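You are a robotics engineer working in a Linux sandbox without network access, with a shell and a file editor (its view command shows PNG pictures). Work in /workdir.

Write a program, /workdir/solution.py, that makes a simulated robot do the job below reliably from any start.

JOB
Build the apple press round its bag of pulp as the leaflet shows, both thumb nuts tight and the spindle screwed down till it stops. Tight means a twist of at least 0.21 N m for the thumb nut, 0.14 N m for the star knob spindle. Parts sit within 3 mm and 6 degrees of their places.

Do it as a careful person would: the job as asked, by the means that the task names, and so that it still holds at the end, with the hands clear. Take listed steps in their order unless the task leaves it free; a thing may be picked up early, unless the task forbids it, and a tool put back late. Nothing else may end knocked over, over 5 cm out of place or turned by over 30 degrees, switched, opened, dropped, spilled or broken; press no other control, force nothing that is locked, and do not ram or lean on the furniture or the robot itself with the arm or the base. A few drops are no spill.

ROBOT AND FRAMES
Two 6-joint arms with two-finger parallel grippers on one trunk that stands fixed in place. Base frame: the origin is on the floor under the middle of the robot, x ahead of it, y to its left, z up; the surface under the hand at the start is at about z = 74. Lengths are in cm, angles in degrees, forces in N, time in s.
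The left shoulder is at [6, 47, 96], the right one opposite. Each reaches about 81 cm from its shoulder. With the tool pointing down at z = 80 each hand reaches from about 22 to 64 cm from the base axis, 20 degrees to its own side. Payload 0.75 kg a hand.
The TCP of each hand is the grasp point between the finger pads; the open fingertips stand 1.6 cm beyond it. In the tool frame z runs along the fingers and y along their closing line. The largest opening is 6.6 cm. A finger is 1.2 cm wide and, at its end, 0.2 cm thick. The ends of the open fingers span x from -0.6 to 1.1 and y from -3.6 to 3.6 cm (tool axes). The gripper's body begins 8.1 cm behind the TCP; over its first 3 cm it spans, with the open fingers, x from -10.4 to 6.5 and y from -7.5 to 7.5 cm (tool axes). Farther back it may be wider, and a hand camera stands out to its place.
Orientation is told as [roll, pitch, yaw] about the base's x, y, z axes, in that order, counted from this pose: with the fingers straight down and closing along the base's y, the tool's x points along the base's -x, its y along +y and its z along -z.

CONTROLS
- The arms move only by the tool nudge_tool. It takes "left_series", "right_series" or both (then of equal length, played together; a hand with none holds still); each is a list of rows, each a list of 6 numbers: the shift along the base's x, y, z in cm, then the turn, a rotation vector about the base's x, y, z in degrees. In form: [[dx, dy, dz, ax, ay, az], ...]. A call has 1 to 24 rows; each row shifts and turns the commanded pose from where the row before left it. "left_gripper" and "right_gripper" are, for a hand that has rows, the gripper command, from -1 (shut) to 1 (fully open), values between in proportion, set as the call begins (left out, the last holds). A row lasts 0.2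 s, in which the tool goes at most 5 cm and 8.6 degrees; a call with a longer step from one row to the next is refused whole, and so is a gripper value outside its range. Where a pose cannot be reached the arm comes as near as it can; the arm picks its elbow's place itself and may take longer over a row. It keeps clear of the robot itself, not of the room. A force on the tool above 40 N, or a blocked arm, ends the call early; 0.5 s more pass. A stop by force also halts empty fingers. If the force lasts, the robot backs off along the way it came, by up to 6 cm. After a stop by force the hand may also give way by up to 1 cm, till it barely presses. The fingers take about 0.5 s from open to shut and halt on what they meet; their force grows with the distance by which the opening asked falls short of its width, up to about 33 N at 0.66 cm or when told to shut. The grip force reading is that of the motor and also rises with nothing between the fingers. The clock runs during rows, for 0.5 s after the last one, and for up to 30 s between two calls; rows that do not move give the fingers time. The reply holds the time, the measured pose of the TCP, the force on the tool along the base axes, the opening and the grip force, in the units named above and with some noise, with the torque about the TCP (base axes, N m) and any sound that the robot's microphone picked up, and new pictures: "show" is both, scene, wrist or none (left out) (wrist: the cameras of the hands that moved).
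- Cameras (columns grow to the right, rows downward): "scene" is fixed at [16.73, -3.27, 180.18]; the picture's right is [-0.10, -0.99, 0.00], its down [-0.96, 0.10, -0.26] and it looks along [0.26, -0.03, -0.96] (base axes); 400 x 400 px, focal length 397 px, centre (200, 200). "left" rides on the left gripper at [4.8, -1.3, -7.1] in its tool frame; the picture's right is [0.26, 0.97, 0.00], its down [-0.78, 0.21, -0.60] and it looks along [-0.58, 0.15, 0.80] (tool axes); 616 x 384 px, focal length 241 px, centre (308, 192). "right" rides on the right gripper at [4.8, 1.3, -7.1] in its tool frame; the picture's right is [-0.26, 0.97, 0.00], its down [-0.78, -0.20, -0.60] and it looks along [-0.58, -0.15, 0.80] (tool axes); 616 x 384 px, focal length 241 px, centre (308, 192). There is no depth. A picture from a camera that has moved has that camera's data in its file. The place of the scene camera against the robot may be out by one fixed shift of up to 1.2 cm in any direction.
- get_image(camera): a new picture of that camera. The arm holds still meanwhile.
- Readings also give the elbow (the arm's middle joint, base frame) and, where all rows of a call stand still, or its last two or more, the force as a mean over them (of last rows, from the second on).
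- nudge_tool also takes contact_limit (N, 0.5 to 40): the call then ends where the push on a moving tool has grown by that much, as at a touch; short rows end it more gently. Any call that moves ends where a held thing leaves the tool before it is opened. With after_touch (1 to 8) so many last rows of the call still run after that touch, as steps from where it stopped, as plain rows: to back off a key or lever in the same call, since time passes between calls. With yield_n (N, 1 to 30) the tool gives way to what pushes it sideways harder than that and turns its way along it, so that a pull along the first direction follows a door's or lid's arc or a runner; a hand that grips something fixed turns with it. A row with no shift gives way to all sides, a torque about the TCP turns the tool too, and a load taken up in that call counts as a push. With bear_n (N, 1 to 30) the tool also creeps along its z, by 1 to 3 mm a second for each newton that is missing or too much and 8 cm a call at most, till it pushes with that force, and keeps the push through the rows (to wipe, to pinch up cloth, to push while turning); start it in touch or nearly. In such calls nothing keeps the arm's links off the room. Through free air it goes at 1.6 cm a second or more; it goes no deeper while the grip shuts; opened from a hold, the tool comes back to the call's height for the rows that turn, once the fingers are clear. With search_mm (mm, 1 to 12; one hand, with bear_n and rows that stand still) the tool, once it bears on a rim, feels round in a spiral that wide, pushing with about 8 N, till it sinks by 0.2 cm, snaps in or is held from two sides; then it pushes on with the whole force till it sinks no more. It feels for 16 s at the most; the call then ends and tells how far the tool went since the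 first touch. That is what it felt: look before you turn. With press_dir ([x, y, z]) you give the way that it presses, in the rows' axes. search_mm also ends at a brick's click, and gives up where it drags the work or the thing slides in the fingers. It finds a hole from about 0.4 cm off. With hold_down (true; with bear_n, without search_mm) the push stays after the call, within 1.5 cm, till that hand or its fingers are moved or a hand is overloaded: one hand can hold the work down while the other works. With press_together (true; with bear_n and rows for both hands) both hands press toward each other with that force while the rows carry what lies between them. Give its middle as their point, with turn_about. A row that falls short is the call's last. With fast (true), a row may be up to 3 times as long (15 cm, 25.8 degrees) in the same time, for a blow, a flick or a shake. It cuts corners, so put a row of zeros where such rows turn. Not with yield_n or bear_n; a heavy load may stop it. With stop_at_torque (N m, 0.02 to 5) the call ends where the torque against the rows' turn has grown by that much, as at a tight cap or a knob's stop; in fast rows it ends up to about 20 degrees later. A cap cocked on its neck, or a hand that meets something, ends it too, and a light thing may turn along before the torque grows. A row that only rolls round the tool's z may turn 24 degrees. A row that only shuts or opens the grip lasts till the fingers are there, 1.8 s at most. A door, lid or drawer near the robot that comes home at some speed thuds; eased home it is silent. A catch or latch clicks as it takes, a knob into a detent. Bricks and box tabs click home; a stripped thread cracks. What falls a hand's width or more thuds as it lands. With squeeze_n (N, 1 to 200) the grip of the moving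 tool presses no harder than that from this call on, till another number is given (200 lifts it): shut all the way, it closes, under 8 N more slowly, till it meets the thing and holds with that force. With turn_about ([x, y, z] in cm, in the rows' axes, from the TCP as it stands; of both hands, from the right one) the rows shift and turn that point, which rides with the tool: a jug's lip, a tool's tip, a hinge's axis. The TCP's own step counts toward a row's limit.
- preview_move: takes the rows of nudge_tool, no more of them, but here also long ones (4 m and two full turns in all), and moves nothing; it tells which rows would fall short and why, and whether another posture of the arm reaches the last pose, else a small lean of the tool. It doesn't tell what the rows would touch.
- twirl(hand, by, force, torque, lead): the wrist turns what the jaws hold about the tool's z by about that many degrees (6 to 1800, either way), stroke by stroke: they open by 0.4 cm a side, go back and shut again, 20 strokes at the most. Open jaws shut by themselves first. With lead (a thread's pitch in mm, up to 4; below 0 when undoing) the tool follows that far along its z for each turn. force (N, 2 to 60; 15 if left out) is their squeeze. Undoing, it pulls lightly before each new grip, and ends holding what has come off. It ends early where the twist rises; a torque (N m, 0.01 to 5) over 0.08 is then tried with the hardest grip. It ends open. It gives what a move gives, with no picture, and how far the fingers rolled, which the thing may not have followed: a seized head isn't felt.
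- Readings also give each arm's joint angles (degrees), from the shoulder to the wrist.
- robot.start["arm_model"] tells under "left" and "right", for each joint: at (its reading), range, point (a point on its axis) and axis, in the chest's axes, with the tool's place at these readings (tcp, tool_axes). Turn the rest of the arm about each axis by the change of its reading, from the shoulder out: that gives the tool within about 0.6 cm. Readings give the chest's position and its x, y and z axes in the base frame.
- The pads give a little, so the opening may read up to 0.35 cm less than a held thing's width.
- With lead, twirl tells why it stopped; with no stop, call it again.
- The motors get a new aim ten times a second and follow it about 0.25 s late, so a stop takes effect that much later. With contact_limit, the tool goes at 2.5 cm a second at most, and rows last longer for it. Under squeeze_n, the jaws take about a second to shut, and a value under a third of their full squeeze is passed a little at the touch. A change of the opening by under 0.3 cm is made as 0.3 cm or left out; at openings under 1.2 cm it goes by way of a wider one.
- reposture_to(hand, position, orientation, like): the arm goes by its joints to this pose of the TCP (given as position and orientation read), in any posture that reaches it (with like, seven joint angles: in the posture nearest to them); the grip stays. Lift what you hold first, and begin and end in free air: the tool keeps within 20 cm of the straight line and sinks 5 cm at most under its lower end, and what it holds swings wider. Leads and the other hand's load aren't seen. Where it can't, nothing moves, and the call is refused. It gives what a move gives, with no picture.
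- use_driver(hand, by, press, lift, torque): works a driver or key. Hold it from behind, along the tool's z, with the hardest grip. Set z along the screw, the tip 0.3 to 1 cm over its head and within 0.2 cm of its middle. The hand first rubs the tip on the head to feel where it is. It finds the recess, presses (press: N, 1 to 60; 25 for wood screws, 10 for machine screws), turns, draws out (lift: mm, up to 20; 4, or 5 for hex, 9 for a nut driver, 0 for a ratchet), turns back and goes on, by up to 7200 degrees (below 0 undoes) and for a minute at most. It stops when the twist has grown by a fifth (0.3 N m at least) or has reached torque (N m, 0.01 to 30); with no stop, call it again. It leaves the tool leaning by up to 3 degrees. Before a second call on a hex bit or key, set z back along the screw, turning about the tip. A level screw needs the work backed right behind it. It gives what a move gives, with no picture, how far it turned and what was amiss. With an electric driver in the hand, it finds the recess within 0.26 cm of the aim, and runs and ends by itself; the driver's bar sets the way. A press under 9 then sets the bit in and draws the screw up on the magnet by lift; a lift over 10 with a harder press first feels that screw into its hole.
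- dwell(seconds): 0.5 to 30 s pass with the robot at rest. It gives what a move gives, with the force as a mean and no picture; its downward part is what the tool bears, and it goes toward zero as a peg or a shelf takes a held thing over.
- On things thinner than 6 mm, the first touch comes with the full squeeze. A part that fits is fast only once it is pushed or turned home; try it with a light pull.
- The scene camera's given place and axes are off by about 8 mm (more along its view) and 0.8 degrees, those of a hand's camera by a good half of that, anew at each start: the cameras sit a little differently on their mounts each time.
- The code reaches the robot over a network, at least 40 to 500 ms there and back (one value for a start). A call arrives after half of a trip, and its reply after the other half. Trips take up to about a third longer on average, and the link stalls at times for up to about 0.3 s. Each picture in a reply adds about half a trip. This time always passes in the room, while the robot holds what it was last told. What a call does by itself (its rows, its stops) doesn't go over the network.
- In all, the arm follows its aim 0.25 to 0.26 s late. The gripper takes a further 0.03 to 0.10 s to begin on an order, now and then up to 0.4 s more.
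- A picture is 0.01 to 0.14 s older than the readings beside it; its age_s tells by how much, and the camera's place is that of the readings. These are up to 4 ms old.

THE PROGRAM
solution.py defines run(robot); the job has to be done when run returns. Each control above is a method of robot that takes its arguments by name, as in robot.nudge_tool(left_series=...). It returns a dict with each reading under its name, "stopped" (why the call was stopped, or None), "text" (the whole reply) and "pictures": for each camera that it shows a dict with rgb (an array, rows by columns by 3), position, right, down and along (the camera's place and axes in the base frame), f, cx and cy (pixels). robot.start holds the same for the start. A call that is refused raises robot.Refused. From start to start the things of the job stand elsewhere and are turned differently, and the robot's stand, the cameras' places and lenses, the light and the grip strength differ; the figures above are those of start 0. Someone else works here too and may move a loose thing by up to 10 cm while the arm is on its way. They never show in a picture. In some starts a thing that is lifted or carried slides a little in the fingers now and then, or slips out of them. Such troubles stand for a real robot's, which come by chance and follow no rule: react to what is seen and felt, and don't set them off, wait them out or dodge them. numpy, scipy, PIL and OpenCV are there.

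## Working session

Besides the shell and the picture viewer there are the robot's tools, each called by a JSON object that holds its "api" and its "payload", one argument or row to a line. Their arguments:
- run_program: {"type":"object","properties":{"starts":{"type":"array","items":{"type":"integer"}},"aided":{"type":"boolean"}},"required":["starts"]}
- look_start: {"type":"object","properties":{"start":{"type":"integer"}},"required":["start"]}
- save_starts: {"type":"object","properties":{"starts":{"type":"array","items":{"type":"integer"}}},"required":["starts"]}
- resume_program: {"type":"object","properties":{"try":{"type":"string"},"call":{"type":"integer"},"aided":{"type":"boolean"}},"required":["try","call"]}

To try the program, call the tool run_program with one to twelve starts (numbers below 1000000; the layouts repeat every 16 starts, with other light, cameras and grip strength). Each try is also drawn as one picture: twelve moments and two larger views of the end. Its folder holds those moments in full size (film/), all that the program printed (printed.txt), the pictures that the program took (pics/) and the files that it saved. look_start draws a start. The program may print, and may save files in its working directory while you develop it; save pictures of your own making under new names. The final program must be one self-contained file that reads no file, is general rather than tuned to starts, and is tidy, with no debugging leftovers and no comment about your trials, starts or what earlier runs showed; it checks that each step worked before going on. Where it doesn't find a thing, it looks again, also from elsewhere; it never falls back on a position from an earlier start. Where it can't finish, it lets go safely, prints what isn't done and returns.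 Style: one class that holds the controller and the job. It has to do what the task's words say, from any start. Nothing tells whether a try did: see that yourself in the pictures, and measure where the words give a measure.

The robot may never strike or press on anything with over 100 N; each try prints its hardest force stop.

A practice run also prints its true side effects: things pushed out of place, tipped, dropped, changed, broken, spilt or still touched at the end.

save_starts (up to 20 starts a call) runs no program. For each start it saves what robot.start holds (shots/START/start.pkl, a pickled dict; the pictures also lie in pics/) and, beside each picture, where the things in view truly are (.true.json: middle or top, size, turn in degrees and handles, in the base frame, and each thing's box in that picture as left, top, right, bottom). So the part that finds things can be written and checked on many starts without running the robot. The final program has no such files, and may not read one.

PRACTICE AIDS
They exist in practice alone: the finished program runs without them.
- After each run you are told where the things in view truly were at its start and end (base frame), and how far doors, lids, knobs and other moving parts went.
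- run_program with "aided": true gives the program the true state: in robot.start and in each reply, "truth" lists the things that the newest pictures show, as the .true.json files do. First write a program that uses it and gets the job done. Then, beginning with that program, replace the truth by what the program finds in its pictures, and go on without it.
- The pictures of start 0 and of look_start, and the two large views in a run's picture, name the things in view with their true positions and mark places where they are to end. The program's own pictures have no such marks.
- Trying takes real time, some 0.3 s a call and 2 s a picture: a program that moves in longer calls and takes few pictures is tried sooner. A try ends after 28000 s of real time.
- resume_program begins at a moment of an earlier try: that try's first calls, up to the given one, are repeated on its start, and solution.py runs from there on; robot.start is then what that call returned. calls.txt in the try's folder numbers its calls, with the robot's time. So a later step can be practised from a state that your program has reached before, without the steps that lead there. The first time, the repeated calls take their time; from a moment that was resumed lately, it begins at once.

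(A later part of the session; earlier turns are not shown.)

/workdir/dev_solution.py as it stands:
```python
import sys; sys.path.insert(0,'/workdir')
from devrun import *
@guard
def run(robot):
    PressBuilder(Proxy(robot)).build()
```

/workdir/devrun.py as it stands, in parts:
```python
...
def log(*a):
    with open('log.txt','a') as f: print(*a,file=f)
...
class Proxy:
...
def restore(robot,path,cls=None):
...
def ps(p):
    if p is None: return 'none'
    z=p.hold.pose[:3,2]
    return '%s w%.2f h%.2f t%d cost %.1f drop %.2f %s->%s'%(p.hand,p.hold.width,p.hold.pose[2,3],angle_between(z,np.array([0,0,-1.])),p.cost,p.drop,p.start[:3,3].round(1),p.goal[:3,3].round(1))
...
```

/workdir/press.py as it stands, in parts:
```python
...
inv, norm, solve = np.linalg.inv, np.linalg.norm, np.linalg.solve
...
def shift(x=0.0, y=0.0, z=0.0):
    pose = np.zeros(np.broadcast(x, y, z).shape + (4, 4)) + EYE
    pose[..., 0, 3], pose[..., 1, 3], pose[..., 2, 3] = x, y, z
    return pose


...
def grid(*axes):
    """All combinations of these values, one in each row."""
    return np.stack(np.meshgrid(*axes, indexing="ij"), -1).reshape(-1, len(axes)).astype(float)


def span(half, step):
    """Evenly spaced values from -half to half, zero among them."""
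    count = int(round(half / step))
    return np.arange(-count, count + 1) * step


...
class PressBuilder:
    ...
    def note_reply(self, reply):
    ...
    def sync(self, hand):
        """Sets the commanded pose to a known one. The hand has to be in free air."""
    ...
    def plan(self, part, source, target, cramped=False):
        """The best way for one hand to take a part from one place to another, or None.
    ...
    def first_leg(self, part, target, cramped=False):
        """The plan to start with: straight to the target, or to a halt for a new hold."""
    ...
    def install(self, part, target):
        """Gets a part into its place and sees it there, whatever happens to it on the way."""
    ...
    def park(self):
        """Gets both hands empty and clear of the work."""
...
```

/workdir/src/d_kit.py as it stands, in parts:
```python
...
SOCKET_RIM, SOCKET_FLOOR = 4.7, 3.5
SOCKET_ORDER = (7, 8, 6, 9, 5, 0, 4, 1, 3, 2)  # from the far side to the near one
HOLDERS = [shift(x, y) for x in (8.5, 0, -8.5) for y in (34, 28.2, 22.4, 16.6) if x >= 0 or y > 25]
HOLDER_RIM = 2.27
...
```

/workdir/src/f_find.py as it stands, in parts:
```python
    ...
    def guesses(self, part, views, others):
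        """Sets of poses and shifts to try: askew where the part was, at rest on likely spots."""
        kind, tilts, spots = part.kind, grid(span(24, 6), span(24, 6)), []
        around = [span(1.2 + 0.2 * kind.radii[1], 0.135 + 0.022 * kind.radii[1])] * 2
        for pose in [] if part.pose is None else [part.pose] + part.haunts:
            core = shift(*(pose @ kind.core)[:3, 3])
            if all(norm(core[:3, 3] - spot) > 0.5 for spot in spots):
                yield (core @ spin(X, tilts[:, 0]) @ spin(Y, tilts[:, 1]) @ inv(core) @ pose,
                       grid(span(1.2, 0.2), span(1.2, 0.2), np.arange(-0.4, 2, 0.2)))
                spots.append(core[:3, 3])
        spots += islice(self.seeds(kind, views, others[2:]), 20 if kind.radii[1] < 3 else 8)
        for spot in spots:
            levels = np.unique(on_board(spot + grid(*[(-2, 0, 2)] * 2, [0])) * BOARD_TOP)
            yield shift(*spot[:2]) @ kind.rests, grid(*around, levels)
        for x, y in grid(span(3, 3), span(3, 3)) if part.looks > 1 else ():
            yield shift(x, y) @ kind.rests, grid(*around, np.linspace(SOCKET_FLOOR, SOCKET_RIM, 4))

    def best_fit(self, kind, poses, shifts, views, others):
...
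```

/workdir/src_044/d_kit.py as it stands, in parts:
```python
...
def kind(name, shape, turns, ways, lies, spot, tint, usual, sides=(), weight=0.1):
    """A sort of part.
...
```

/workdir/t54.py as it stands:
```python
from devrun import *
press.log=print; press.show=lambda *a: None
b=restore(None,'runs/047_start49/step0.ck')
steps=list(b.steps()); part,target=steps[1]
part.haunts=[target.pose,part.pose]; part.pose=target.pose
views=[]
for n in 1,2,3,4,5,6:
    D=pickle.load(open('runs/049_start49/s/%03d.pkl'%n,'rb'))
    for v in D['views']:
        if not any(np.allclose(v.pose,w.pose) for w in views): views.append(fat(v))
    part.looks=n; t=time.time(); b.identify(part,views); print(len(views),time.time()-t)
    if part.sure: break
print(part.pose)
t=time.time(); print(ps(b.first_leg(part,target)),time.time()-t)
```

```bash
cd /workdir; cat data.py; ls v/found* | tr '\n' ' '; export OMP_NUM_THREADS=1 OPENBLAS_NUM_THREADS=1; K=$(ls v/found* | sed 's/[^0-9]//g' | sort -n | tr '\n' ' '); timeout 280 python t13.py $K > o1.txt 2>&1 &
sleep 5; python - <<'E'
def sub(path, old, new, n=1):
    s=open(path).read(); assert s.count(old)==n, (path, old, s.count(old)); open(path,'w').write(s.replace(old,new))
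sub('/workdir/src/f_find.py', '''            yield shift(*spot[:2]) @ kind.rests, grid(*around, levels)
        for x, y in grid(span(3, 3), span(3, 3)) if part.looks > 1 else ():
            yield shift(x, y) @ kind.rests, grid(*around, np.linspace(SOCKET_FLOOR, SOCKET_RIM, 4))
''', '''            yield shift(*spot[:2], levels[-1]) @ kind.rests, grid(*around, levels - levels[-1])
        for spot in TRAY_SPOTS if part.looks > 1 else ():
            yield shift(*spot) @ kind.rests, grid(*around, (0, SOCKET_RIM - SOCKET_FLOOR))
''')
sub('/workdir/src/d_kit.py', '''HOLDERS = [''', '''TRAY_SPOTS = grid((0, -3, 3), (0, -3, 3), [SOCKET_FLOOR])
HOLDERS = [''')
E
./build.sh; timeout 280 python t13.py $K > o2.txt 2>&1; wait; cat o1.txt o2.txt
```

```text
from devrun import *
import glob
def load(k,run=None):
    d=glob.glob('/workdir/runs/%s_start%d'%(run or ('032' if k<8 else '033'),k))[0]
    b=restore(None,d+'/survey.ck'); b.scene=fat(b.scene)
    b.views=[b.posed(v) for v in b.views]
    return b
v/found0.pkl v/found1.pkl v/found10.pkl v/found11.pkl v/found12.pkl v/found13.pkl v/found14.pkl v/found15.pkl v/found2.pkl v/found3.pkl v/found4.pkl v/found5.pkl v/found6.pkl v/found7.pkl v/found8.pkl v/found9.pkl undefined set() unused set()
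unknown attrs set() 2019 lines
0 17 bea pla bea(1.4) pla?(99.0) bag hoo spi sle sle nut nut
1 19 bea pla bea(0.8) pla?(99.0) bag hoo spi sle sle? nut nut
2 19 bea pla bea?(99.0) pla?(99.0) bag hoo spi sle sle? nut nut
3 17 bea pla bea?(0.6) pla?(99.0) bag hoo spi sle sle nut nut
4 20 bea pla bea?(1.2) pla?(99.0) bag hoo spi sle sle? nut nut
5 18 bea(0.4) pla bea?(1.3) pla?(99.0) bag hoo spi sle sle nut nut
6 18 bea(0.4) pla bea?(0.3) pla?(99.0) bag hoo spi sle sle nut nut
7 12 bea pla bea(1.5) pla?(99.0) bag hoo spi sle sle nut nut
8 14 bea pla bea(1.4) pla?(99.0) bag(0.7) hoo spi sle sle nut nut
9 20 bea pla bea?(99.0) pla?(99.0) bag hoo spi sle sle? nut nut
10 18 bea(0.4) pla bea?(0.9) pla?(99.0) bag hoo spi sle sle nut nut
11 17 bea(0.3) pla bea?(1.5) pla?(99.0) bag hoo spi sle sle nut nut
12 16 bea pla bea?(99.0) pla?(99.0) bag hoo spi sle sle nut nut
13 16 bea pla bea?(99.0) pla?(99.0) bag hoo spi sle sle nut nut
14 19 bea pla bea?(1.4) pla?(99.0) bag hoo spi sle sle nut nut
15 17 bea(0.3) pla bea?(1.2) pla?(99.0) bag hoo spi sle sle nut nut(0.4)
0 20 bea pla bea?(1.0) pla?(99.0) bag hoo spi sle sle nut nut
1 21 bea pla bea?(1.0) pla?(99.0) bag hoo spi sle sle? nut nut
2 19 bea pla bea?(99.0) pla?(99.0) bag hoo spi sle sle? nut nut
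3 13 bea pla bea(0.8) pla?(99.0) bag hoo spi sle sle nut nut
4 20 bea pla bea(1.5) pla?(99.0) bag hoo spi sle sle? nut nut
5 18 bea(0.4) pla bea?(1.2) pla?(99.0) bag hoo spi sle sle nut nut
6 18 bea(0.4) pla bea? pla?(99.0) bag hoo spi sle sle nut nut
7 13 bea pla bea(1.4) pla?(99.0) bag hoo spi sle sle nut nut
8 15 bea pla bea(1.4) pla?(99.0) bag(0.7) hoo spi sle sle nut nut
9 19 bea pla bea?(99.0) pla?(99.0) bag hoo spi sle sle? nut nut
10 13 bea(0.4) pla bea(0.7) pla?(99.0) bag hoo spi sle sle nut nut
11 17 bea(0.3) pla bea?(1.5) pla?(99.0) bag hoo spi sle sle nut nut
12 17 bea pla bea?(99.0) pla?(99.0) bag hoo spi sle sle nut nut
13 17 bea pla bea?(99.0) pla?(99.0) bag hoo spi sle sle nut nut
14 19 bea pla bea?(1.4) pla?(99.0) bag hoo spi sle sle nut nut
15 14 bea(0.3) pla bea(0.4) pla?(99.0) bag hoo spi sle sle nut nut
```

```bash
cd /workdir; OMP_NUM_THREADS=1 python t54.py
```

```text
identify stave True False w 0.89 s 0.67 c 0.76 103 2 [5.06 0.51 7.84] [0.01 0.17 0.99]
2 7.6821911334991455
identify stave True True w 1.06 s 0.85 c 0.72 287 3 [1.09 0.39 4.7 ] [0.94 0.3  0.17]
3 15.075829267501831
[[ 0.17 -0.31  0.94 -2.89]
 [ 0.04  0.95  0.3  -0.9 ]
 [-0.99 -0.02  0.17  3.98]
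 [ 0.    0.    0.    1.  ]]
right w2.37 h6.61 t50 cost 14.3 drop 0.00 [5.1 1.7 5.4]->[-5.  -1.6  3.5] 3.1819021701812744
```

```bash
cd /workdir; cat > solution.py <<'E'
import sys; sys.path.insert(0,'/workdir')
from devrun import *
@guard
def run(robot):
    if robot.start['clock']<400:
        b=restore(robot,'/workdir/runs/047_start49/step0.ck')
        steps=list(b.steps()); part,target=steps[1]
        part.haunts=[part.pose,target.pose]; part.pose=target.pose; part.sure=False
        todo=steps[1:2]
    else:
        b=restore(None,'/workdir/runs/047_start64/step2.ck')
        steps=list(b.steps()); part,target=steps[3]; plan=b.first_leg(part,target); log(ps(plan))
        b.robot=Proxy(robot,352); b.troubles=(RuntimeError,robot.Refused); b.note_reply(robot.start)
        arm=b.arms[plan.hand]; arm.held,arm.grip,arm.gauge=part,inv(plan.hold.pose),2.43
        part.haunts=[plan.start,plan.goal]; todo=steps[3:4]
    for h in b.arms: b.sync(h)
    for part,target in todo:
        b.install(part,target)
    b.park()
E
```

```text
(no output)
```

{"api": "resume_program", "payload": {
  "try": "047_start49",
  "call": 187,
  "aided": true
}}

```text
start 49: the program ran to its end; ended at 543 s after 105 calls; force stops 0; side effects: none; picture: runs/050_start49/film.png
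truly, at the start (base frame, cm): stave middle [56.5, 36.0, 79.1], turned -90.0 degrees; stave middle [56.5, 30.2, 79.1], turned -90.0 degrees; stave middle [56.5, 24.4, 79.1], turned -90.0 degrees; stave middle [56.5, 18.6, 79.1], turned -90.0 degrees; stave middle [48.0, 36.0, 79.1], turned -90.0 degrees; stave middle [48.0, 30.2, 79.1], turned -90.0 degrees; stave middle [48.0, 24.4, 79.1], turned -90.0 degrees; stave middle [48.0, 18.6, 79.1], turned -90.0 degrees; stave middle [39.5, 36.0, 79.1], turned -90.0 degrees; stave middle [39.5, 30.2, 79.1], turned -90.0 degrees; steel hoop middle [38.5, -19.5, 75.8], turned -90.0 degrees; apple pulp bag middle [36.6, -33.9, 78.9], turned -48.0 degrees; pressing plate middle [50.5, -17.0, 76.8], turned -90.0 degrees; cross beam middle [58.5, -24.0, 76.9], turned -90.0 degrees; black sleeve middle [34.3, 20.4, 76.7], turned -57.0 degrees; black sleeve middle [52.4, 18.6, 76.7], turned 25.0 degrees
truly, at the end (base frame, cm): stave middle [53.0, 0.4, 81.7], turned -108.0 degrees; stave middle [53.0, 3.6, 81.7], turned -73.0 degrees; stave middle [56.5, 24.4, 79.1], turned -90.0 degrees; stave middle [56.5, 18.6, 79.1], turned -90.0 degrees; stave middle [48.0, 36.0, 79.1], turned -90.0 degrees; stave middle [48.0, 30.2, 79.1], turned -90.0 degrees; stave middle [48.0, 24.4, 79.1], turned -90.0 degrees; stave middle [48.0, 18.6, 79.1], turned -90.0 degrees; stave middle [39.5, 36.0, 79.1], turned -90.0 degrees; stave middle [39.5, 30.2, 79.1], turned -90.0 degrees; steel hoop middle [38.5, -19.5, 75.8], turned -90.0 degrees; apple pulp bag middle [36.6, -33.9, 78.9], turned -49.0 degrees; pressing plate middle [50.5, -17.0, 76.8], turned -90.0 degrees; cross beam middle [58.5, -24.0, 76.9], turned -90.0 degrees; black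 sleeve middle [34.3, 20.4, 76.7], turned -57.0 degrees; black sleeve middle [52.4, 18.6, 76.7], turned 25.0 degrees
```

{"api": "resume_program", "payload": {
  "try": "047_start64",
  "call": 352,
  "aided": true
}}

```text
start 64: the program ran to its end; ended at 666 s after 71 calls; force stops 0; side effects: none; picture: runs/051_start64/film.png
truly, at the start (base frame, cm): stave middle [56.5, 26.0, 79.1], turned -90.0 degrees; stave middle [56.5, 20.2, 79.1], turned -90.0 degrees; stave middle [56.5, 14.4, 79.1], turned -90.0 degrees; stave middle [56.5, 8.6, 79.1], turned -90.0 degrees; stave middle [48.0, 26.0, 79.1], turned -90.0 degrees; stave middle [48.0, 20.2, 79.1], turned -90.0 degrees; stave middle [48.0, 14.4, 79.1], turned -90.0 degrees; stave middle [48.0, 8.6, 79.1], turned -90.0 degrees; stave middle [39.5, 26.0, 79.1], turned -90.0 degrees; stave middle [39.5, 20.2, 79.1], turned -90.0 degrees; steel hoop middle [32.5, -29.8, 75.8], turned 12.0 degrees; apple pulp bag middle [41.0, -44.1, 78.9], turned -95.0 degrees; pressing plate middle [50.5, -27.0, 76.8], turned -90.0 degrees; cross beam middle [58.5, -34.0, 76.9], turned -90.0 degrees; black sleeve middle [31.5, 12.4, 76.7], turned 36.0 degrees; black sleeve middle [27.7, -2.3, 74.8], turned -91.0 degrees
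truly, at the end (base frame, cm): stave middle [53.0, -9.7, 81.7], turned -108.0 degrees; stave middle [53.0, -6.4, 81.7], turned -72.0 degrees; stave middle [51.1, -12.3, 81.7], turned -144.0 degrees; stave middle [51.1, -3.8, 81.7], turned -36.0 degrees; stave middle [48.0, 26.0, 79.1], turned -90.0 degrees; stave middle [48.0, 20.2, 79.1], turned -90.0 degrees; stave middle [48.0, 14.4, 79.1], turned -90.0 degrees; stave middle [48.0, 8.6, 79.1], turned -90.0 degrees; stave middle [39.5, 26.0, 79.1], turned -90.0 degrees; stave middle [39.5, 20.2, 79.1], turned -90.0 degrees; steel hoop middle [32.5, -29.8, 75.8], turned 13.0 degrees; apple pulp bag middle [41.0, -44.1, 78.9], turned -95.0 degrees; pressing plate middle [50.5, -27.0, 76.8], turned -90.0 degrees; cross beam middle [58.5, -34.0, 76.9], turned -90.0 degrees; black sleeve middle [31.5, 12.4, 76.7], turned 36.0 degrees; black sleeve middle [27.7, -2.3, 74.8], turned -91.0 degrees
Trouble: the stave has slid in the fingers.
```

```bash
cd /workdir; for d in runs/050* runs/051*; do echo $d; cat $d/log.txt | grep -v "^  fix\|^  \[s" | cut -c1-200 | head -70; done
```

```text
runs/050_start49
identify stave True False w 0.88 s 0.67 c 0.71 110 2 [5.05 0.67 7.81] [0.02 0.18 0.98]
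   TRUE stave free 2 [ 5.  -1.6  7.7] minus est [-0.05 -2.27 -0.11] 0
identify stave True True w 1.04 s 0.84 c 0.72 289 3 [1.1  0.42 4.71] [0.94 0.31 0.17]
   TRUE stave free 2 [1.1 0.4 4.7] minus est [-0.   -0.02 -0.01] 100
MOVE stave right w2.37 h6.61 t50 cost 14.2 drop 0.00 [5.1 1.7 5.4]->[-5.  -1.6  3.5]
part [-0.21 -0.06  0.02  0.62  0.27 -0.02] 0.79 104
   TRUE stave free 1 [1.1 0.4 4.7] minus est [ 0.21  0.03 -0.04] 100
shut 2.3 2.37 [-0.07  0.02  0.05]
lift [0.04 0.09 0.44] 2.3 [ 2.3  4.8 -4.1]
watch 3.2529251110166655 216 [  7.91 -18.69  -5.4 ] 0.189737935682342
grip [-0.16 -0.02  0.17 -0.52  0.07  0.12] 0.77 153
   TRUE stave held 2 [-5.1 -1.6  9.6] minus est [-0.02 -0.    0.05] 0
enter [0. 0. 0.] [0. 0. 0.] [ 0.    0.03 -0.4 ] [0.6 1.4 3.2]
  push [-0.03  0.05  0.08] [-2.2 -7.6  2.6]
grip [-0.04  0.07  0.   -0.13 -0.41  0.04] 0.74 125
   TRUE stave held 2 [-5.  -1.6  8. ] minus est [0.05 0.05 0.03] 0
seat [-0.02 -0.01  0.22] (0, 0, 0) [ 1.2 -0.8  1.7]
grip [-0.01  0.    0.01  0.21 -0.05 -0.05] 0.75 123
   TRUE stave held 2 [-5.  -1.6  7.8] minus est [0.05 0.04 0.01] 0
seat [-0.02  0.02  0.04] [0. 0. 0.] [0.7 1.  2.7]
part [-0.02  0.01  0.01  0.11  0.05  0.5 ] 0.76 169
   TRUE stave free 2 [-5.  -1.6  7.7] minus est [ 0.06  0.03 -0.06] 0
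MOVE stave left w0.98 h8.23 t18 cost 6.5 drop 0.70 [-5.1 -1.6  3.5]->[5.  1.6 3.5]
part [ 0.05  0.01  0.01 -0.03 -0.23 -0.56] 0.67 42
   TRUE stave free 1 [-5.  -1.6  7.7] minus est [ 0.03  0.02 -0.06] 0
shut 0.9 0.98 [-0.02 -0.01  0.08]
lift [-0.05 -0.01  0.22] 0.9 [ 1.2 -0.5 -2.9]
watch 3.0374417571242835 126 [20.26  1.1  -5.4 ] 0.1359900074547299
grip [-0.12  0.05  0.17 -0.42 -0.14  1.44] 0.66 125
   TRUE stave held 2 [5.2 1.7 9.8] minus est [0.07 0.04 0.15] 1
enter [0. 0. 0.] [0. 0. 0.] [-0.08  0.07 -0.27] [ 3.8 -0.7  4.9]
grip [-0.06  0.05  0.04 -1.57 -0.3   0.18] 0.65 106
   TRUE stave held 2 [5.2 1.6 8.9] minus est [0.2  0.   0.24] 1
seat [-0.14 -0.06  0.91] (0, 0, 0) [-0.1  0.1  4.3]
part [-0.03  0.05  0.    0.28  0.07 -0.86] 0.66 110
   TRUE stave free 2 [5.  1.6 7.7] minus est [-0.02 -0.07 -0.05] 0
END calls 227 wall 180 cpu 37
runs/051_start64
left w2.56 h8.53 t30 cost 8.9 drop 0.00 [ 8.5 16.6  0.8]->[-5.   1.6  3.5]
MOVE stave left w2.53 h8.53 t30 cost 6.6 drop 0.00 [-5.   1.6  3.5]->[-5.   1.6  3.5]
watch 2.768522390421216 0 [ 8.3  17.13 -8.65] 0.28854583068321293
FEEL 67.5 [2.56 0.98 2.37] 2.43 0.87
grip [ 0.38 -0.02  0.42 -0.77 -2.33 -0.5 ] 0.8 176
   TRUE stave held 2 [-5.1  1.7  9.6] minus est [0.04 0.03 0.01] 2
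TROUBLE the stave has slid in the fingers [0.87, 1.6]
MOVE stave left w0.97 h9.10 t27 cost 10.1 drop 0.00 [-5.  -1.6  3.5]->[-5.  -1.6  3.5]
watch 2.5822429036199024 346 [ 4.59 18.49 -8.84] -0.045616421918765894
grip [-0.02 -0.01 -0.04  0.15  0.05  0.45] 0.75 173
   TRUE stave held 2 [-5.1 -1.6 10.2] minus est [ 0.07 -0.04  0.01] 1
enter [0. 0. 0.] [0. 0. 0.] [-0.18  0.06 -0.59] [ 1.5 -2.7  5.9]
  push [-0.3   0.31 -0.61] [ 1.4 -1.4  4.7]
enter [-0.18  0.19  0.  ] [0. 0. 0.] [ 0.02 -0.19 -0.25] [ 2.9 -2.7  1.8]
grip [-0.01  0.02  0.04 -0.31 -0.44  0.35] 0.78 153
   TRUE stave held 2 [-5.1 -1.5  7.8] minus est [-0.01  0.02  0.1 ] 1
seat [-0.01  0.11 -0.05] (0, 0, 0) [-5.7 11.1  0.2]
part [-0.    0.06 -0.01  0.25 -0.02 -0.28] 0.81 183
   TRUE stave free 2 [-5.  -1.6  7.7] minus est [ 0.05 -0.   -0.04] 0
MOVE stave right w2.37 h9.10 t24 cost 3.9 drop 0.70 [-5.  -1.6  3.5]->[3.1 4.3 3.5]
part [-0.03  0.   -0.   -0.08  0.1   0.92] 0.79 93
   TRUE stave free 1 [-5.  -1.6  7.7] minus est [ 0.06 -0.01 -0.04] 0
shut 2.28 2.37 [0.06 0.04 0.06]
lift [ 0.04  0.01 -0.02] 2.28 [-0.5 -0.2 -3.7]
watch 2.4285619746838587 121 [ -1.37 -19.    -8.84] -0.004925655113429999
grip [-0.01  0.01 -0.02  0.43 -0.21  0.07] 0.78 180
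   TRUE stave held 2 [3.1 4.2 9.8] minus est [-0.02 -0.   -0.05] 0
enter [0. 0. 0.] [0. 0. 0.] [0.07 0.02 0.03] [1.9 2.3 2.1]
grip [-0.    0.01  0.    0.3  -0.02  0.84] 0.8 158
   TRUE stave held 2 [3.1 4.2 8.4] minus est [-0.02 -0.04  0.01] 0
seat [-0.   -0.04  0.64] (0, 0, 0) [1.9 2.3 2.1]
part [-0.01 -0.07 -0.03 -0.13  0.02  0.59] 0.81 181
   TRUE stave free 2 [3.1 4.2 7.7] minus est [-0.   -0.03 -0.02] 0
END calls 423 wall 101 cpu 12
```

```bash
cd /workdir; cp dev_solution.py solution.py
```

```text
(no output)
```

{"api": "run_program", "payload": {
  "starts": [72,73,74,75,76,77,78,79,80,81],
  "aided": true
}}

```text
start 72: the program ran to its end; ended at 2749 s after 1562 calls; force stops 0; side effects: none; picture: runs/052_start72/film.png
truly, at the start (base frame, cm): stave middle [56.5, 26.0, 79.1], turned -90.0 degrees; stave middle [56.5, 20.2, 79.1], turned -90.0 degrees; stave middle [56.5, 14.4, 79.1], turned -90.0 degrees; stave middle [56.5, 8.6, 79.1], turned -90.0 degrees; stave middle [48.0, 26.0, 79.1], turned -90.0 degrees; stave middle [48.0, 20.2, 79.1], turned -90.0 degrees; stave middle [48.0, 14.4, 79.1], turned -90.0 degrees; stave middle [48.0, 8.6, 79.1], turned -90.0 degrees; stave middle [39.5, 26.0, 79.1], turned -90.0 degrees; stave middle [39.5, 20.2, 79.1], turned -90.0 degrees; steel hoop middle [38.5, -29.5, 75.8], turned -90.0 degrees; apple pulp bag middle [34.3, -52.9, 78.0], turned -56.0 degrees; pressing plate middle [50.5, -27.0, 76.8], turned -90.0 degrees; cross beam middle [58.5, -34.0, 76.9], turned -90.0 degrees; black sleeve middle [64.9, 21.9, 74.8], turned 90.0 degrees; black sleeve middle [31.4, 10.8, 76.7], turned 19.0 degrees
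truly, at the end (base frame, cm): stave middle [53.0, -9.6, 81.7], turned -108.0 degrees; stave middle [53.0, -6.4, 81.7], turned -73.0 degrees; stave middle [51.0, -12.3, 81.7], turned -144.0 degrees; stave middle [51.1, -3.8, 81.7], turned -37.0 degrees; stave middle [47.9, -13.3, 81.7], turned 179.0 degrees; stave middle [47.9, -2.7, 81.7], turned 1.0 degrees; stave middle [44.8, -12.2, 81.7], turned -36.0 degrees; stave middle [44.8, -3.7, 81.7], turned -144.0 degrees; stave middle [43.0, -9.6, 81.7], turned -72.0 degrees; stave middle [42.9, -6.3, 81.7], turned 71.0 degrees; steel hoop middle [47.9, -7.9, 85.5], turned 32.0 degrees; apple pulp bag middle [47.9, -8.0, 81.5], turned -25.0 degrees; pressing plate middle [47.9, -8.0, 85.2], turned -80.0 degrees; cross beam middle [47.9, -8.0, 90.1], turned -90.0 degrees; black sleeve middle [48.0, 1.8, 87.5], turned -57.0 degrees; thumb nut middle [48.0, 1.8, 91.7], turned -150.0 degrees
The press is built, the nuts are tight and the spindle is screwed down.

start 73: the program ran to its end; ended at 2936 s after 1502 calls; force stops 0; side effects: none; picture: runs/052_start73/film.png
truly, at the start (base frame, cm): stave middle [51.5, 21.0, 79.1], turned -90.0 degrees; stave middle [51.5, 15.2, 79.1], turned -90.0 degrees; stave middle [51.5, 9.4, 79.1], turned -90.0 degrees; stave middle [51.5, 3.6, 79.1], turned -90.0 degrees; stave middle [43.0, 21.0, 79.1], turned -90.0 degrees; stave middle [43.0, 15.2, 79.1], turned -90.0 degrees; stave middle [43.0, 9.4, 79.1], turned -90.0 degrees; stave middle [43.0, 3.6, 79.1], turned -90.0 degrees; stave middle [34.5, 21.0, 79.1], turned -90.0 degrees; stave middle [34.5, 15.2, 79.1], turned -90.0 degrees; steel hoop middle [33.5, -34.5, 75.8], turned -90.0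 degrees; apple pulp bag middle [33.5, -46.8, 78.9], turned -90.0 degrees; pressing plate middle [45.5, -32.0, 76.8], turned -90.0 degrees; cross beam middle [53.5, -39.0, 76.9], turned -90.0 degrees; black sleeve middle [47.6, 2.9, 76.7], turned -159.0 degrees; black sleeve middle [56.7, 23.4, 76.7], turned -98.0 degrees
truly, at the end (base frame, cm): stave middle [48.0, -11.4, 81.7], turned -71.0 degrees; stave middle [46.1, -17.3, 81.7], turned -144.0 degrees; stave middle [46.1, -8.8, 81.7], turned -36.0 degrees; stave middle [43.0, -18.3, 81.7], turned -180.0 degrees; stave middle [42.9, -7.7, 81.7], turned 180.0 degrees; stave middle [39.9, -17.3, 81.7], turned -35.0 degrees; stave middle [39.9, -8.7, 81.7], turned -144.0 degrees; stave middle [37.9, -14.6, 81.7], turned -71.0 degrees; stave middle [37.9, -11.3, 81.7], turned 72.0 degrees; steel hoop middle [42.9, -12.9, 85.5], turned 7.0 degrees; apple pulp bag middle [43.0, -13.0, 81.5], turned -56.0 degrees; pressing plate middle [43.0, -12.9, 85.2], turned -60.0 degrees; cross beam middle [42.9, -13.0, 90.1], turned -90.0 degrees; black sleeve middle [43.0, -22.7, 87.5], turned -159.0 degrees; black sleeve middle [43.1, -3.2, 87.5], turned -102.0 degrees; thumb nut middle [43.0, -3.2, 91.7], turned -71.0 degrees
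Trouble: the hoop isn't where it was.
The press is built, the nuts are tight and the spindle is screwed down.

start 74: the program ran to its end; ended at 3047 s after 1847 calls; force stops 0; side effects: none; picture: runs/052_start74/film.png
truly, at the start (base frame, cm): stave middle [61.5, 31.0, 79.1], turned -90.0 degrees; stave middle [61.5, 25.2, 79.1], turned -90.0 degrees; stave middle [61.5, 19.4, 79.1], turned -90.0 degrees; stave middle [61.5, 13.6, 79.1], turned -90.0 degrees; stave middle [53.0, 31.0, 79.1], turned -90.0 degrees; stave middle [53.0, 25.2, 79.1], turned -90.0 degrees; stave middle [53.0, 19.4, 79.1], turned -90.0 degrees; stave middle [53.0, 13.6, 79.1], turned -90.0 degrees; stave middle [44.5, 31.0, 79.1], turned -90.0 degrees; stave middle [44.5, 25.2, 79.1], turned -90.0 degrees; steel hoop middle [43.5, -24.5, 75.8], turned -90.0 degrees; apple pulp bag middle [44.6, -44.0, 78.6], turned 151.0 degrees; pressing plate middle [55.5, -22.0, 76.8], turned -90.0 degrees; cross beam middle [63.5, -29.0, 76.9], turned -90.0 degrees; black sleeve middle [37.6, 16.4, 76.7], turned 89.0 degrees; black sleeve middle [32.9, 12.1, 74.8], turned -86.0 degrees
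truly, at the end (base frame, cm): stave middle [57.9, -4.6, 81.7], turned -108.0 degrees; stave middle [52.9, -8.3, 81.7], turned -179.0 degrees; stave middle [52.9, 2.3, 81.7], turned 0.0 degrees; stave middle [49.8, -7.2, 81.7], turned -36.0 degrees; stave middle [49.8, 1.4, 81.7], turned -144.0 degrees; stave middle [47.9, -4.6, 81.7], turned -71.0 degrees; stave middle [47.9, -1.3, 81.7], turned 71.0 degrees; steel hoop middle [52.9, -3.0, 85.5], turned 3.0 degrees; apple pulp bag middle [52.8, -3.0, 81.5], turned -100.0 degrees; pressing plate middle [52.9, -3.0, 85.2], turned -140.0 degrees; cross beam middle [52.9, -3.1, 90.1], turned -90.0 degrees; thumb nut middle [52.9, 6.8, 91.7], turned 81.0 degrees; thumb nut middle [52.9, -12.8, 91.7], turned 166.0 degrees; star knob spindle middle [52.9, -3.1, 90.9], turned 130.0 degrees
Trouble: the sleeve isn't where it was.
The press is built, the nuts are tight and the spindle is screwed down.

start 75: the program ran to its end; ended at 2869 s after 1539 calls; force stops 0; side effects: none; picture: runs/052_start75/film.png
truly, at the start (base frame, cm): stave middle [61.5, 31.0, 79.1], turned -90.0 degrees; stave middle [61.5, 25.2, 79.1], turned -90.0 degrees; stave middle [61.5, 19.4, 79.1], turned -90.0 degrees; stave middle [61.5, 13.6, 79.1], turned -90.0 degrees; stave middle [53.0, 31.0, 79.1], turned -90.0 degrees; stave middle [53.0, 25.2, 79.1], turned -90.0 degrees; stave middle [53.0, 19.4, 79.1], turned -90.0 degrees; stave middle [53.0, 13.6, 79.1], turned -90.0 degrees; stave middle [44.5, 31.0, 79.1], turned -90.0 degrees; stave middle [44.5, 25.2, 79.1], turned -90.0 degrees; steel hoop middle [43.5, -24.5, 75.8], turned -90.0 degrees; apple pulp bag middle [39.5, -40.8, 78.9], turned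 -81.0 degrees; pressing plate middle [55.5, -22.0, 76.8], turned -90.0 degrees; cross beam middle [63.5, -29.0, 76.9], turned -90.0 degrees; black sleeve middle [47.9, 18.5, 76.7], turned 150.0 degrees; black sleeve middle [64.1, 26.6, 76.7], turned -179.0 degrees
truly, at the end (base frame, cm): stave middle [57.9, -4.7, 81.7], turned -108.0 degrees; stave middle [52.9, -8.3, 81.7], turned 180.0 degrees; stave middle [49.8, -7.3, 81.7], turned -37.0 degrees; stave middle [49.8, 1.2, 81.7], turned -144.0 degrees; stave middle [47.9, -4.7, 81.7], turned -72.0 degrees; stave middle [47.9, -1.4, 81.7], turned -108.0 degrees; steel hoop middle [52.9, -2.9, 85.5], turned 0.0 degrees; apple pulp bag middle [53.0, -3.0, 81.5], turned 9.0 degrees; pressing plate middle [52.9, -3.0, 85.2], turned -131.0 degrees; cross beam middle [52.9, -3.0, 90.1], turned -90.0 degrees; thumb nut middle [52.9, 6.7, 91.7], turned 172.0 degrees; thumb nut middle [52.9, -12.9, 91.7], turned 170.0 degrees; star knob spindle middle [52.9, -3.0, 90.9], turned 169.0 degrees
The press is built, the nuts are tight and the spindle is screwed down.

start 76: the program ran to its end; ended at 2780 s after 1656 calls; force stops 0; side effects: none; picture: runs/052_start76/film.png
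truly, at the start (base frame, cm): stave middle [61.5, 26.0, 79.1], turned -90.0 degrees; stave middle [61.5, 20.2, 79.1], turned -90.0 degrees; stave middle [61.5, 14.4, 79.1], turned -90.0 degrees; stave middle [61.5, 8.6, 79.1], turned -90.0 degrees; stave middle [53.0, 26.0, 79.1], turned -90.0 degrees; stave middle [53.0, 20.2, 79.1], turned -90.0 degrees; stave middle [53.0, 14.4, 79.1], turned -90.0 degrees; stave middle [53.0, 8.6, 79.1], turned -90.0 degrees; stave middle [44.5, 26.0, 79.1], turned -90.0 degrees; stave middle [44.5, 20.2, 79.1], turned -90.0 degrees; steel hoop middle [43.5, -29.5, 75.8], turned -90.0 degrees; apple pulp bag middle [46.6, -51.3, 78.1], turned -17.0 degrees; pressing plate middle [55.5, -27.0, 76.8], turned -90.0 degrees; cross beam middle [63.5, -34.0, 76.9], turned -90.0 degrees; black sleeve middle [31.8, -2.3, 74.8], turned 94.0 degrees; black sleeve middle [35.3, -10.7, 76.7], turned -119.0 degrees
truly, at the end (base frame, cm): stave middle [58.0, -9.7, 81.7], turned -108.0 degrees; stave middle [56.1, -3.8, 81.7], turned -35.0 degrees; stave middle [49.8, -12.4, 81.7], turned -36.0 degrees; stave middle [47.8, -9.7, 81.7], turned -73.0 degrees; stave middle [47.9, -6.4, 81.7], turned -109.0 degrees; steel hoop middle [52.9, -8.0, 85.5], turned -23.0 degrees; apple pulp bag middle [53.0, -7.9, 81.5], turned -116.0 degrees; pressing plate middle [52.9, -8.1, 85.2], turned -80.0 degrees; cross beam middle [52.8, -8.1, 90.1], turned -90.0 degrees; thumb nut middle [52.9, 1.8, 91.7], turned 125.0 degrees; thumb nut middle [52.9, -17.8, 91.7], turned 45.0 degrees; star knob spindle middle [52.8, -8.1, 90.9], turned 170.0 degrees
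Trouble: the stave has slid in the fingers.
Trouble: the bag isn't where it was.
The press is built, the nuts are tight and the spindle is screwed down.

start 77: the program ran to its end; ended at 3215 s after 1660 calls; force stops 0; side effects: none; picture: runs/052_start77/film.png
truly, at the start (base frame, cm): stave middle [61.5, 26.0, 79.1], turned -90.0 degrees; stave middle [61.5, 20.2, 79.1], turned -90.0 degrees; stave middle [61.5, 14.4, 79.1], turned -90.0 degrees; stave middle [61.5, 8.6, 79.1], turned -90.0 degrees; stave middle [53.0, 26.0, 79.1], turned -90.0 degrees; stave middle [53.0, 20.2, 79.1], turned -90.0 degrees; stave middle [53.0, 14.4, 79.1], turned -90.0 degrees; stave middle [53.0, 8.6, 79.1], turned -90.0 degrees; stave middle [44.5, 26.0, 79.1], turned -90.0 degrees; stave middle [44.5, 20.2, 79.1], turned -90.0 degrees; steel hoop middle [40.5, -33.1, 75.8], turned 76.0 degrees; apple pulp bag middle [43.1, -51.9, 78.0], turned 13.0 degrees; pressing plate middle [55.5, -27.0, 76.8], turned -90.0 degrees; cross beam middle [63.5, -34.0, 76.9], turned -90.0 degrees; black sleeve middle [35.9, -9.3, 76.7], turned 12.0 degrees; black sleeve middle [36.2, -3.1, 76.7], turned -68.0 degrees
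truly, at the end (base frame, cm): stave middle [58.0, -9.6, 81.7], turned -108.0 degrees; stave middle [57.9, -6.4, 81.7], turned -72.0 degrees; stave middle [52.9, -13.3, 81.7], turned -180.0 degrees; stave middle [53.0, -2.8, 81.7], turned 0.0 degrees; stave middle [49.8, -12.2, 81.7], turned -36.0 degrees; stave middle [49.8, -3.8, 81.7], turned -144.0 degrees; stave middle [47.9, -9.6, 81.7], turned -72.0 degrees; stave middle [47.9, -6.4, 81.7], turned -109.0 degrees; steel hoop middle [53.0, -7.8, 85.5], turned -2.0 degrees; apple pulp bag middle [52.9, -7.9, 81.5], turned -4.0 degrees; pressing plate middle [52.8, -8.1, 85.2], turned -90.0 degrees; cross beam middle [52.9, -8.1, 90.1], turned -90.0 degrees; black sleeve middle [53.0, 1.8, 87.5], turned -19.0 degrees; thumb nut middle [52.9, 1.8, 91.7], turned -30.0 degrees; thumb nut middle [52.9, -17.8, 91.7], turned -140.0 degrees; star knob spindle middle [52.9, -8.1, 90.9], turned 70.0 degrees
Trouble: the nut isn't where it was.
The press is built, the nuts are tight and the spindle is screwed down.

start 78: the program ran to its end; ended at 2424 s after 1487 calls; force stops 0; side effects: none; picture: runs/052_start78/film.png
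truly, at the start (base frame, cm): stave middle [61.5, 31.0, 79.1], turned -90.0 degrees; stave middle [61.5, 25.2, 79.1], turned -90.0 degrees; stave middle [61.5, 19.4, 79.1], turned -90.0 degrees; stave middle [61.5, 13.6, 79.1], turned -90.0 degrees; stave middle [53.0, 31.0, 79.1], turned -90.0 degrees; stave middle [53.0, 25.2, 79.1], turned -90.0 degrees; stave middle [53.0, 19.4, 79.1], turned -90.0 degrees; stave middle [53.0, 13.6, 79.1], turned -90.0 degrees; stave middle [44.5, 31.0, 79.1], turned -90.0 degrees; stave middle [44.5, 25.2, 79.1], turned -90.0 degrees; steel hoop middle [39.3, -26.9, 75.8], turned -69.0 degrees; apple pulp bag middle [53.4, -49.5, 78.0], turned 62.0 degrees; pressing plate middle [55.5, -22.0, 76.8], turned -90.0 degrees; cross beam middle [63.5, -29.0, 76.9], turned -90.0 degrees; black sleeve middle [36.1, 28.2, 76.7], turned 2.0 degrees; thumb nut middle [37.8, 33.8, 75.7], turned 71.0 degrees
truly, at the end (base frame, cm): stave middle [57.9, -4.7, 81.7], turned -108.0 degrees; stave middle [52.9, -8.3, 81.7], turned -180.0 degrees; stave middle [49.9, -7.3, 81.7], turned -37.0 degrees; stave middle [47.9, -4.6, 81.7], turned -71.0 degrees; stave middle [47.9, -1.4, 81.7], turned -109.0 degrees; steel hoop middle [52.9, -2.9, 85.5], turned 33.0 degrees; apple pulp bag middle [52.9, -3.0, 81.5], turned 143.0 degrees; pressing plate middle [53.0, -2.9, 85.2], turned -140.0 degrees; cross beam middle [53.0, -3.0, 90.1], turned -90.0 degrees; thumb nut middle [53.0, 6.8, 91.7], turned -80.0 degrees; thumb nut middle [52.9, -12.8, 91.7], turned 106.0 degrees; star knob spindle middle [53.0, -3.0, 90.9], turned 130.0 degrees
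The press is built, the nuts are tight and the spindle is screwed down.

start 79: the program ran to its end; ended at 4005 s after 2171 calls; force stops 0; side effects: none; picture: runs/052_start79/film.png
truly, at the start (base frame, cm): stave middle [56.5, 26.0, 79.1], turned -90.0 degrees; stave middle [56.5, 20.2, 79.1], turned -90.0 degrees; stave middle [56.5, 14.4, 79.1], turned -90.0 degrees; stave middle [56.5, 8.6, 79.1], turned -90.0 degrees; stave middle [48.0, 26.0, 79.1], turned -90.0 degrees; stave middle [48.0, 20.2, 79.1], turned -90.0 degrees; stave middle [48.0, 14.4, 79.1], turned -90.0 degrees; stave middle [48.0, 8.6, 79.1], turned -90.0 degrees; stave middle [39.5, 26.0, 79.1], turned -90.0 degrees; stave middle [39.5, 20.2, 79.1], turned -90.0 degrees; steel hoop middle [32.6, -34.0, 75.8], turned 118.0 degrees; apple pulp bag middle [41.7, -52.5, 78.0], turned -157.0 degrees; pressing plate middle [50.5, -27.0, 76.8], turned -90.0 degrees; cross beam middle [58.5, -34.0, 76.9], turned -90.0 degrees; black sleeve middle [53.4, 14.0, 76.7], turned -106.0 degrees; black sleeve middle [35.3, -18.4, 76.7], turned 85.0 degrees
truly, at the end (base frame, cm): stave middle [51.1, -12.4, 81.7], turned -144.0 degrees; stave middle [47.9, -13.3, 81.7], turned 179.0 degrees; stave middle [47.9, -2.7, 81.7], turned -2.0 degrees; stave middle [44.8, -12.3, 81.7], turned -37.0 degrees; stave middle [44.8, -3.7, 81.7], turned -144.0 degrees; stave middle [42.9, -9.6, 81.7], turned -72.0 degrees; stave middle [43.0, -6.4, 81.7], turned 71.0 degrees; steel hoop middle [47.9, -8.0, 85.5], turned 50.0 degrees; apple pulp bag middle [47.9, -8.1, 81.5], turned -50.0 degrees; pressing plate middle [47.9, -7.9, 85.2], turned -71.0 degrees; cross beam middle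 [47.9, -8.1, 90.1], turned -90.0 degrees; black sleeve middle [48.0, 1.8, 87.5], turned -139.0 degrees; black sleeve middle [47.9, -17.9, 87.5], turned 30.0 degrees; thumb nut middle [48.0, 1.8, 91.7], turned 15.0 degrees; thumb nut middle [47.9, -17.8, 91.7], turned 178.0 degrees; star knob spindle middle [49.8, -38.9, 77.1], turned -111.0 degrees
Trouble: the stave doesn't go in.
Trouble: the stave isn't where it was.
Trouble: the stave isn't where it was.
Trouble: the stave isn't where it was.
Trouble: the stave isn't where it was.
Trouble: the stave doesn't go in.
Trouble: the stave doesn't go in.
Trouble: the hoop doesn't go in.
Trouble: the nut isn't where it was.
Trouble: the spindle isn't where it was.
Trouble: the spindle isn't where it was.
Trouble: the spindle isn't where it was.
Trouble: the spindle isn't where it was.
Trouble: the spindle isn't where it was.
Trouble: the spindle isn't where it was.
Trouble: the spindle isn't where it was.
Trouble: the spindle isn't where it was.
Stopped: the spindle is nowhere to be seen. Not done: spindle.

start 80: the program ran to its end; ended at 3281 s after 1617 calls; force stops 0; side effects: none; picture: runs/052_start80/film.png
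truly, at the start (base frame, cm): stave middle [56.5, 26.0, 79.1], turned -90.0 degrees; stave middle [56.5, 20.2, 79.1], turned -90.0 degrees; stave middle [56.5, 14.4, 79.1], turned -90.0 degrees; stave middle [56.5, 8.6, 79.1], turned -90.0 degrees; stave middle [48.0, 26.0, 79.1], turned -90.0 degrees; stave middle [48.0, 20.2, 79.1], turned -90.0 degrees; stave middle [48.0, 14.4, 79.1], turned -90.0 degrees; stave middle [48.0, 8.6, 79.1], turned -90.0 degrees; stave middle [39.5, 26.0, 79.1], turned -90.0 degrees; stave middle [39.5, 20.2, 79.1], turned -90.0 degrees; steel hoop middle [32.5, -29.8, 75.8], turned 13.0 degrees; apple pulp bag middle [41.0, -44.1, 78.9], turned -95.0 degrees; pressing plate middle [50.5, -27.0, 76.8], turned -90.0 degrees; cross beam middle [58.5, -34.0, 76.9], turned -90.0 degrees; black sleeve middle [31.5, 12.4, 76.7], turned 36.0 degrees; black sleeve middle [27.7, -2.2, 74.8], turned -91.0 degrees
truly, at the end (base frame, cm): stave middle [52.9, -9.6, 81.7], turned -108.0 degrees; stave middle [52.9, -6.4, 81.7], turned -72.0 degrees; stave middle [51.0, -12.3, 81.7], turned -144.0 degrees; stave middle [51.0, -3.8, 81.7], turned -37.0 degrees; stave middle [47.9, -13.3, 81.7], turned 180.0 degrees; stave middle [48.0, -2.8, 81.7], turned 0.0 degrees; stave middle [44.8, -12.3, 81.7], turned -36.0 degrees; stave middle [44.8, -3.7, 81.7], turned -145.0 degrees; stave middle [43.0, -9.6, 81.7], turned -72.0 degrees; stave middle [42.9, -6.4, 81.7], turned 71.0 degrees; steel hoop middle [47.8, -8.1, 85.5], turned 90.0 degrees; apple pulp bag middle [47.9, -8.0, 81.5], turned -55.0 degrees; pressing plate middle [48.0, -8.0, 85.2], turned -81.0 degrees; cross beam middle [48.0, -7.9, 90.1], turned -90.0 degrees; thumb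 nut middle [48.0, 1.8, 91.7], turned -103.0 degrees; thumb nut middle [47.9, -17.8, 91.7], turned -84.0 degrees
Trouble: the nut isn't where it was.
The press is built, the nuts are tight and the spindle is screwed down.

start 81: the program ran to its end; ended at 2900 s after 1581 calls; force stops 0; side effects: none; picture: runs/052_start81/film.png
truly, at the start (base frame, cm): stave middle [56.5, 36.0, 79.1], turned -90.0 degrees; stave middle [56.5, 30.2, 79.1], turned -90.0 degrees; stave middle [56.5, 24.4, 79.1], turned -90.0 degrees; stave middle [56.5, 18.6, 79.1], turned -90.0 degrees; stave middle [48.0, 36.0, 79.1], turned -90.0 degrees; stave middle [48.0, 30.2, 79.1], turned -90.0 degrees; stave middle [48.0, 24.4, 79.1], turned -90.0 degrees; stave middle [48.0, 18.6, 79.1], turned -90.0 degrees; stave middle [39.5, 36.0, 79.1], turned -90.0 degrees; stave middle [39.5, 30.2, 79.1], turned -90.0 degrees; steel hoop middle [38.5, -19.5, 75.8], turned -90.0 degrees; apple pulp bag middle [36.6, -33.9, 78.9], turned -48.0 degrees; pressing plate middle [50.5, -17.0, 76.8], turned -90.0 degrees; cross beam middle [58.5, -24.0, 76.9], turned -90.0 degrees; black sleeve middle [34.3, 20.4, 76.7], turned -57.0 degrees; black sleeve middle [52.4, 18.6, 76.7], turned 25.0 degrees
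truly, at the end (base frame, cm): stave middle [51.1, 6.4, 81.7], turned -35.0 degrees; stave middle [47.9, -3.2, 81.7], turned 0.0 degrees; stave middle [47.9, 7.5, 81.7], turned 0.0 degrees; stave middle [44.8, -2.1, 81.7], turned -36.0 degrees; stave middle [44.8, 6.4, 81.7], turned 36.0 degrees; stave middle [42.9, 0.5, 81.7], turned -72.0 degrees; stave middle [42.9, 3.8, 81.7], turned -108.0 degrees; steel hoop middle [48.0, 2.1, 85.5], turned -180.0 degrees; apple pulp bag middle [48.1, 2.2, 81.5], turned -139.0 degrees; pressing plate middle [48.0, 2.2, 85.2], turned -99.0 degrees; cross beam middle [48.0, 2.1, 90.1], turned -90.0 degrees; black sleeve middle [47.9, -7.6, 87.5], turned 65.0 degrees; thumb nut middle [48.0, 11.9, 91.7], turned 107.0 degrees; thumb nut middle [48.0, -7.7, 91.7], turned 170.0 degrees; star knob spindle middle [48.0, 2.1, 90.9], turned -160.0 degrees
Trouble: the hoop isn't where it was.
The press is built, the nuts are tight and the spindle is screwed down.
```

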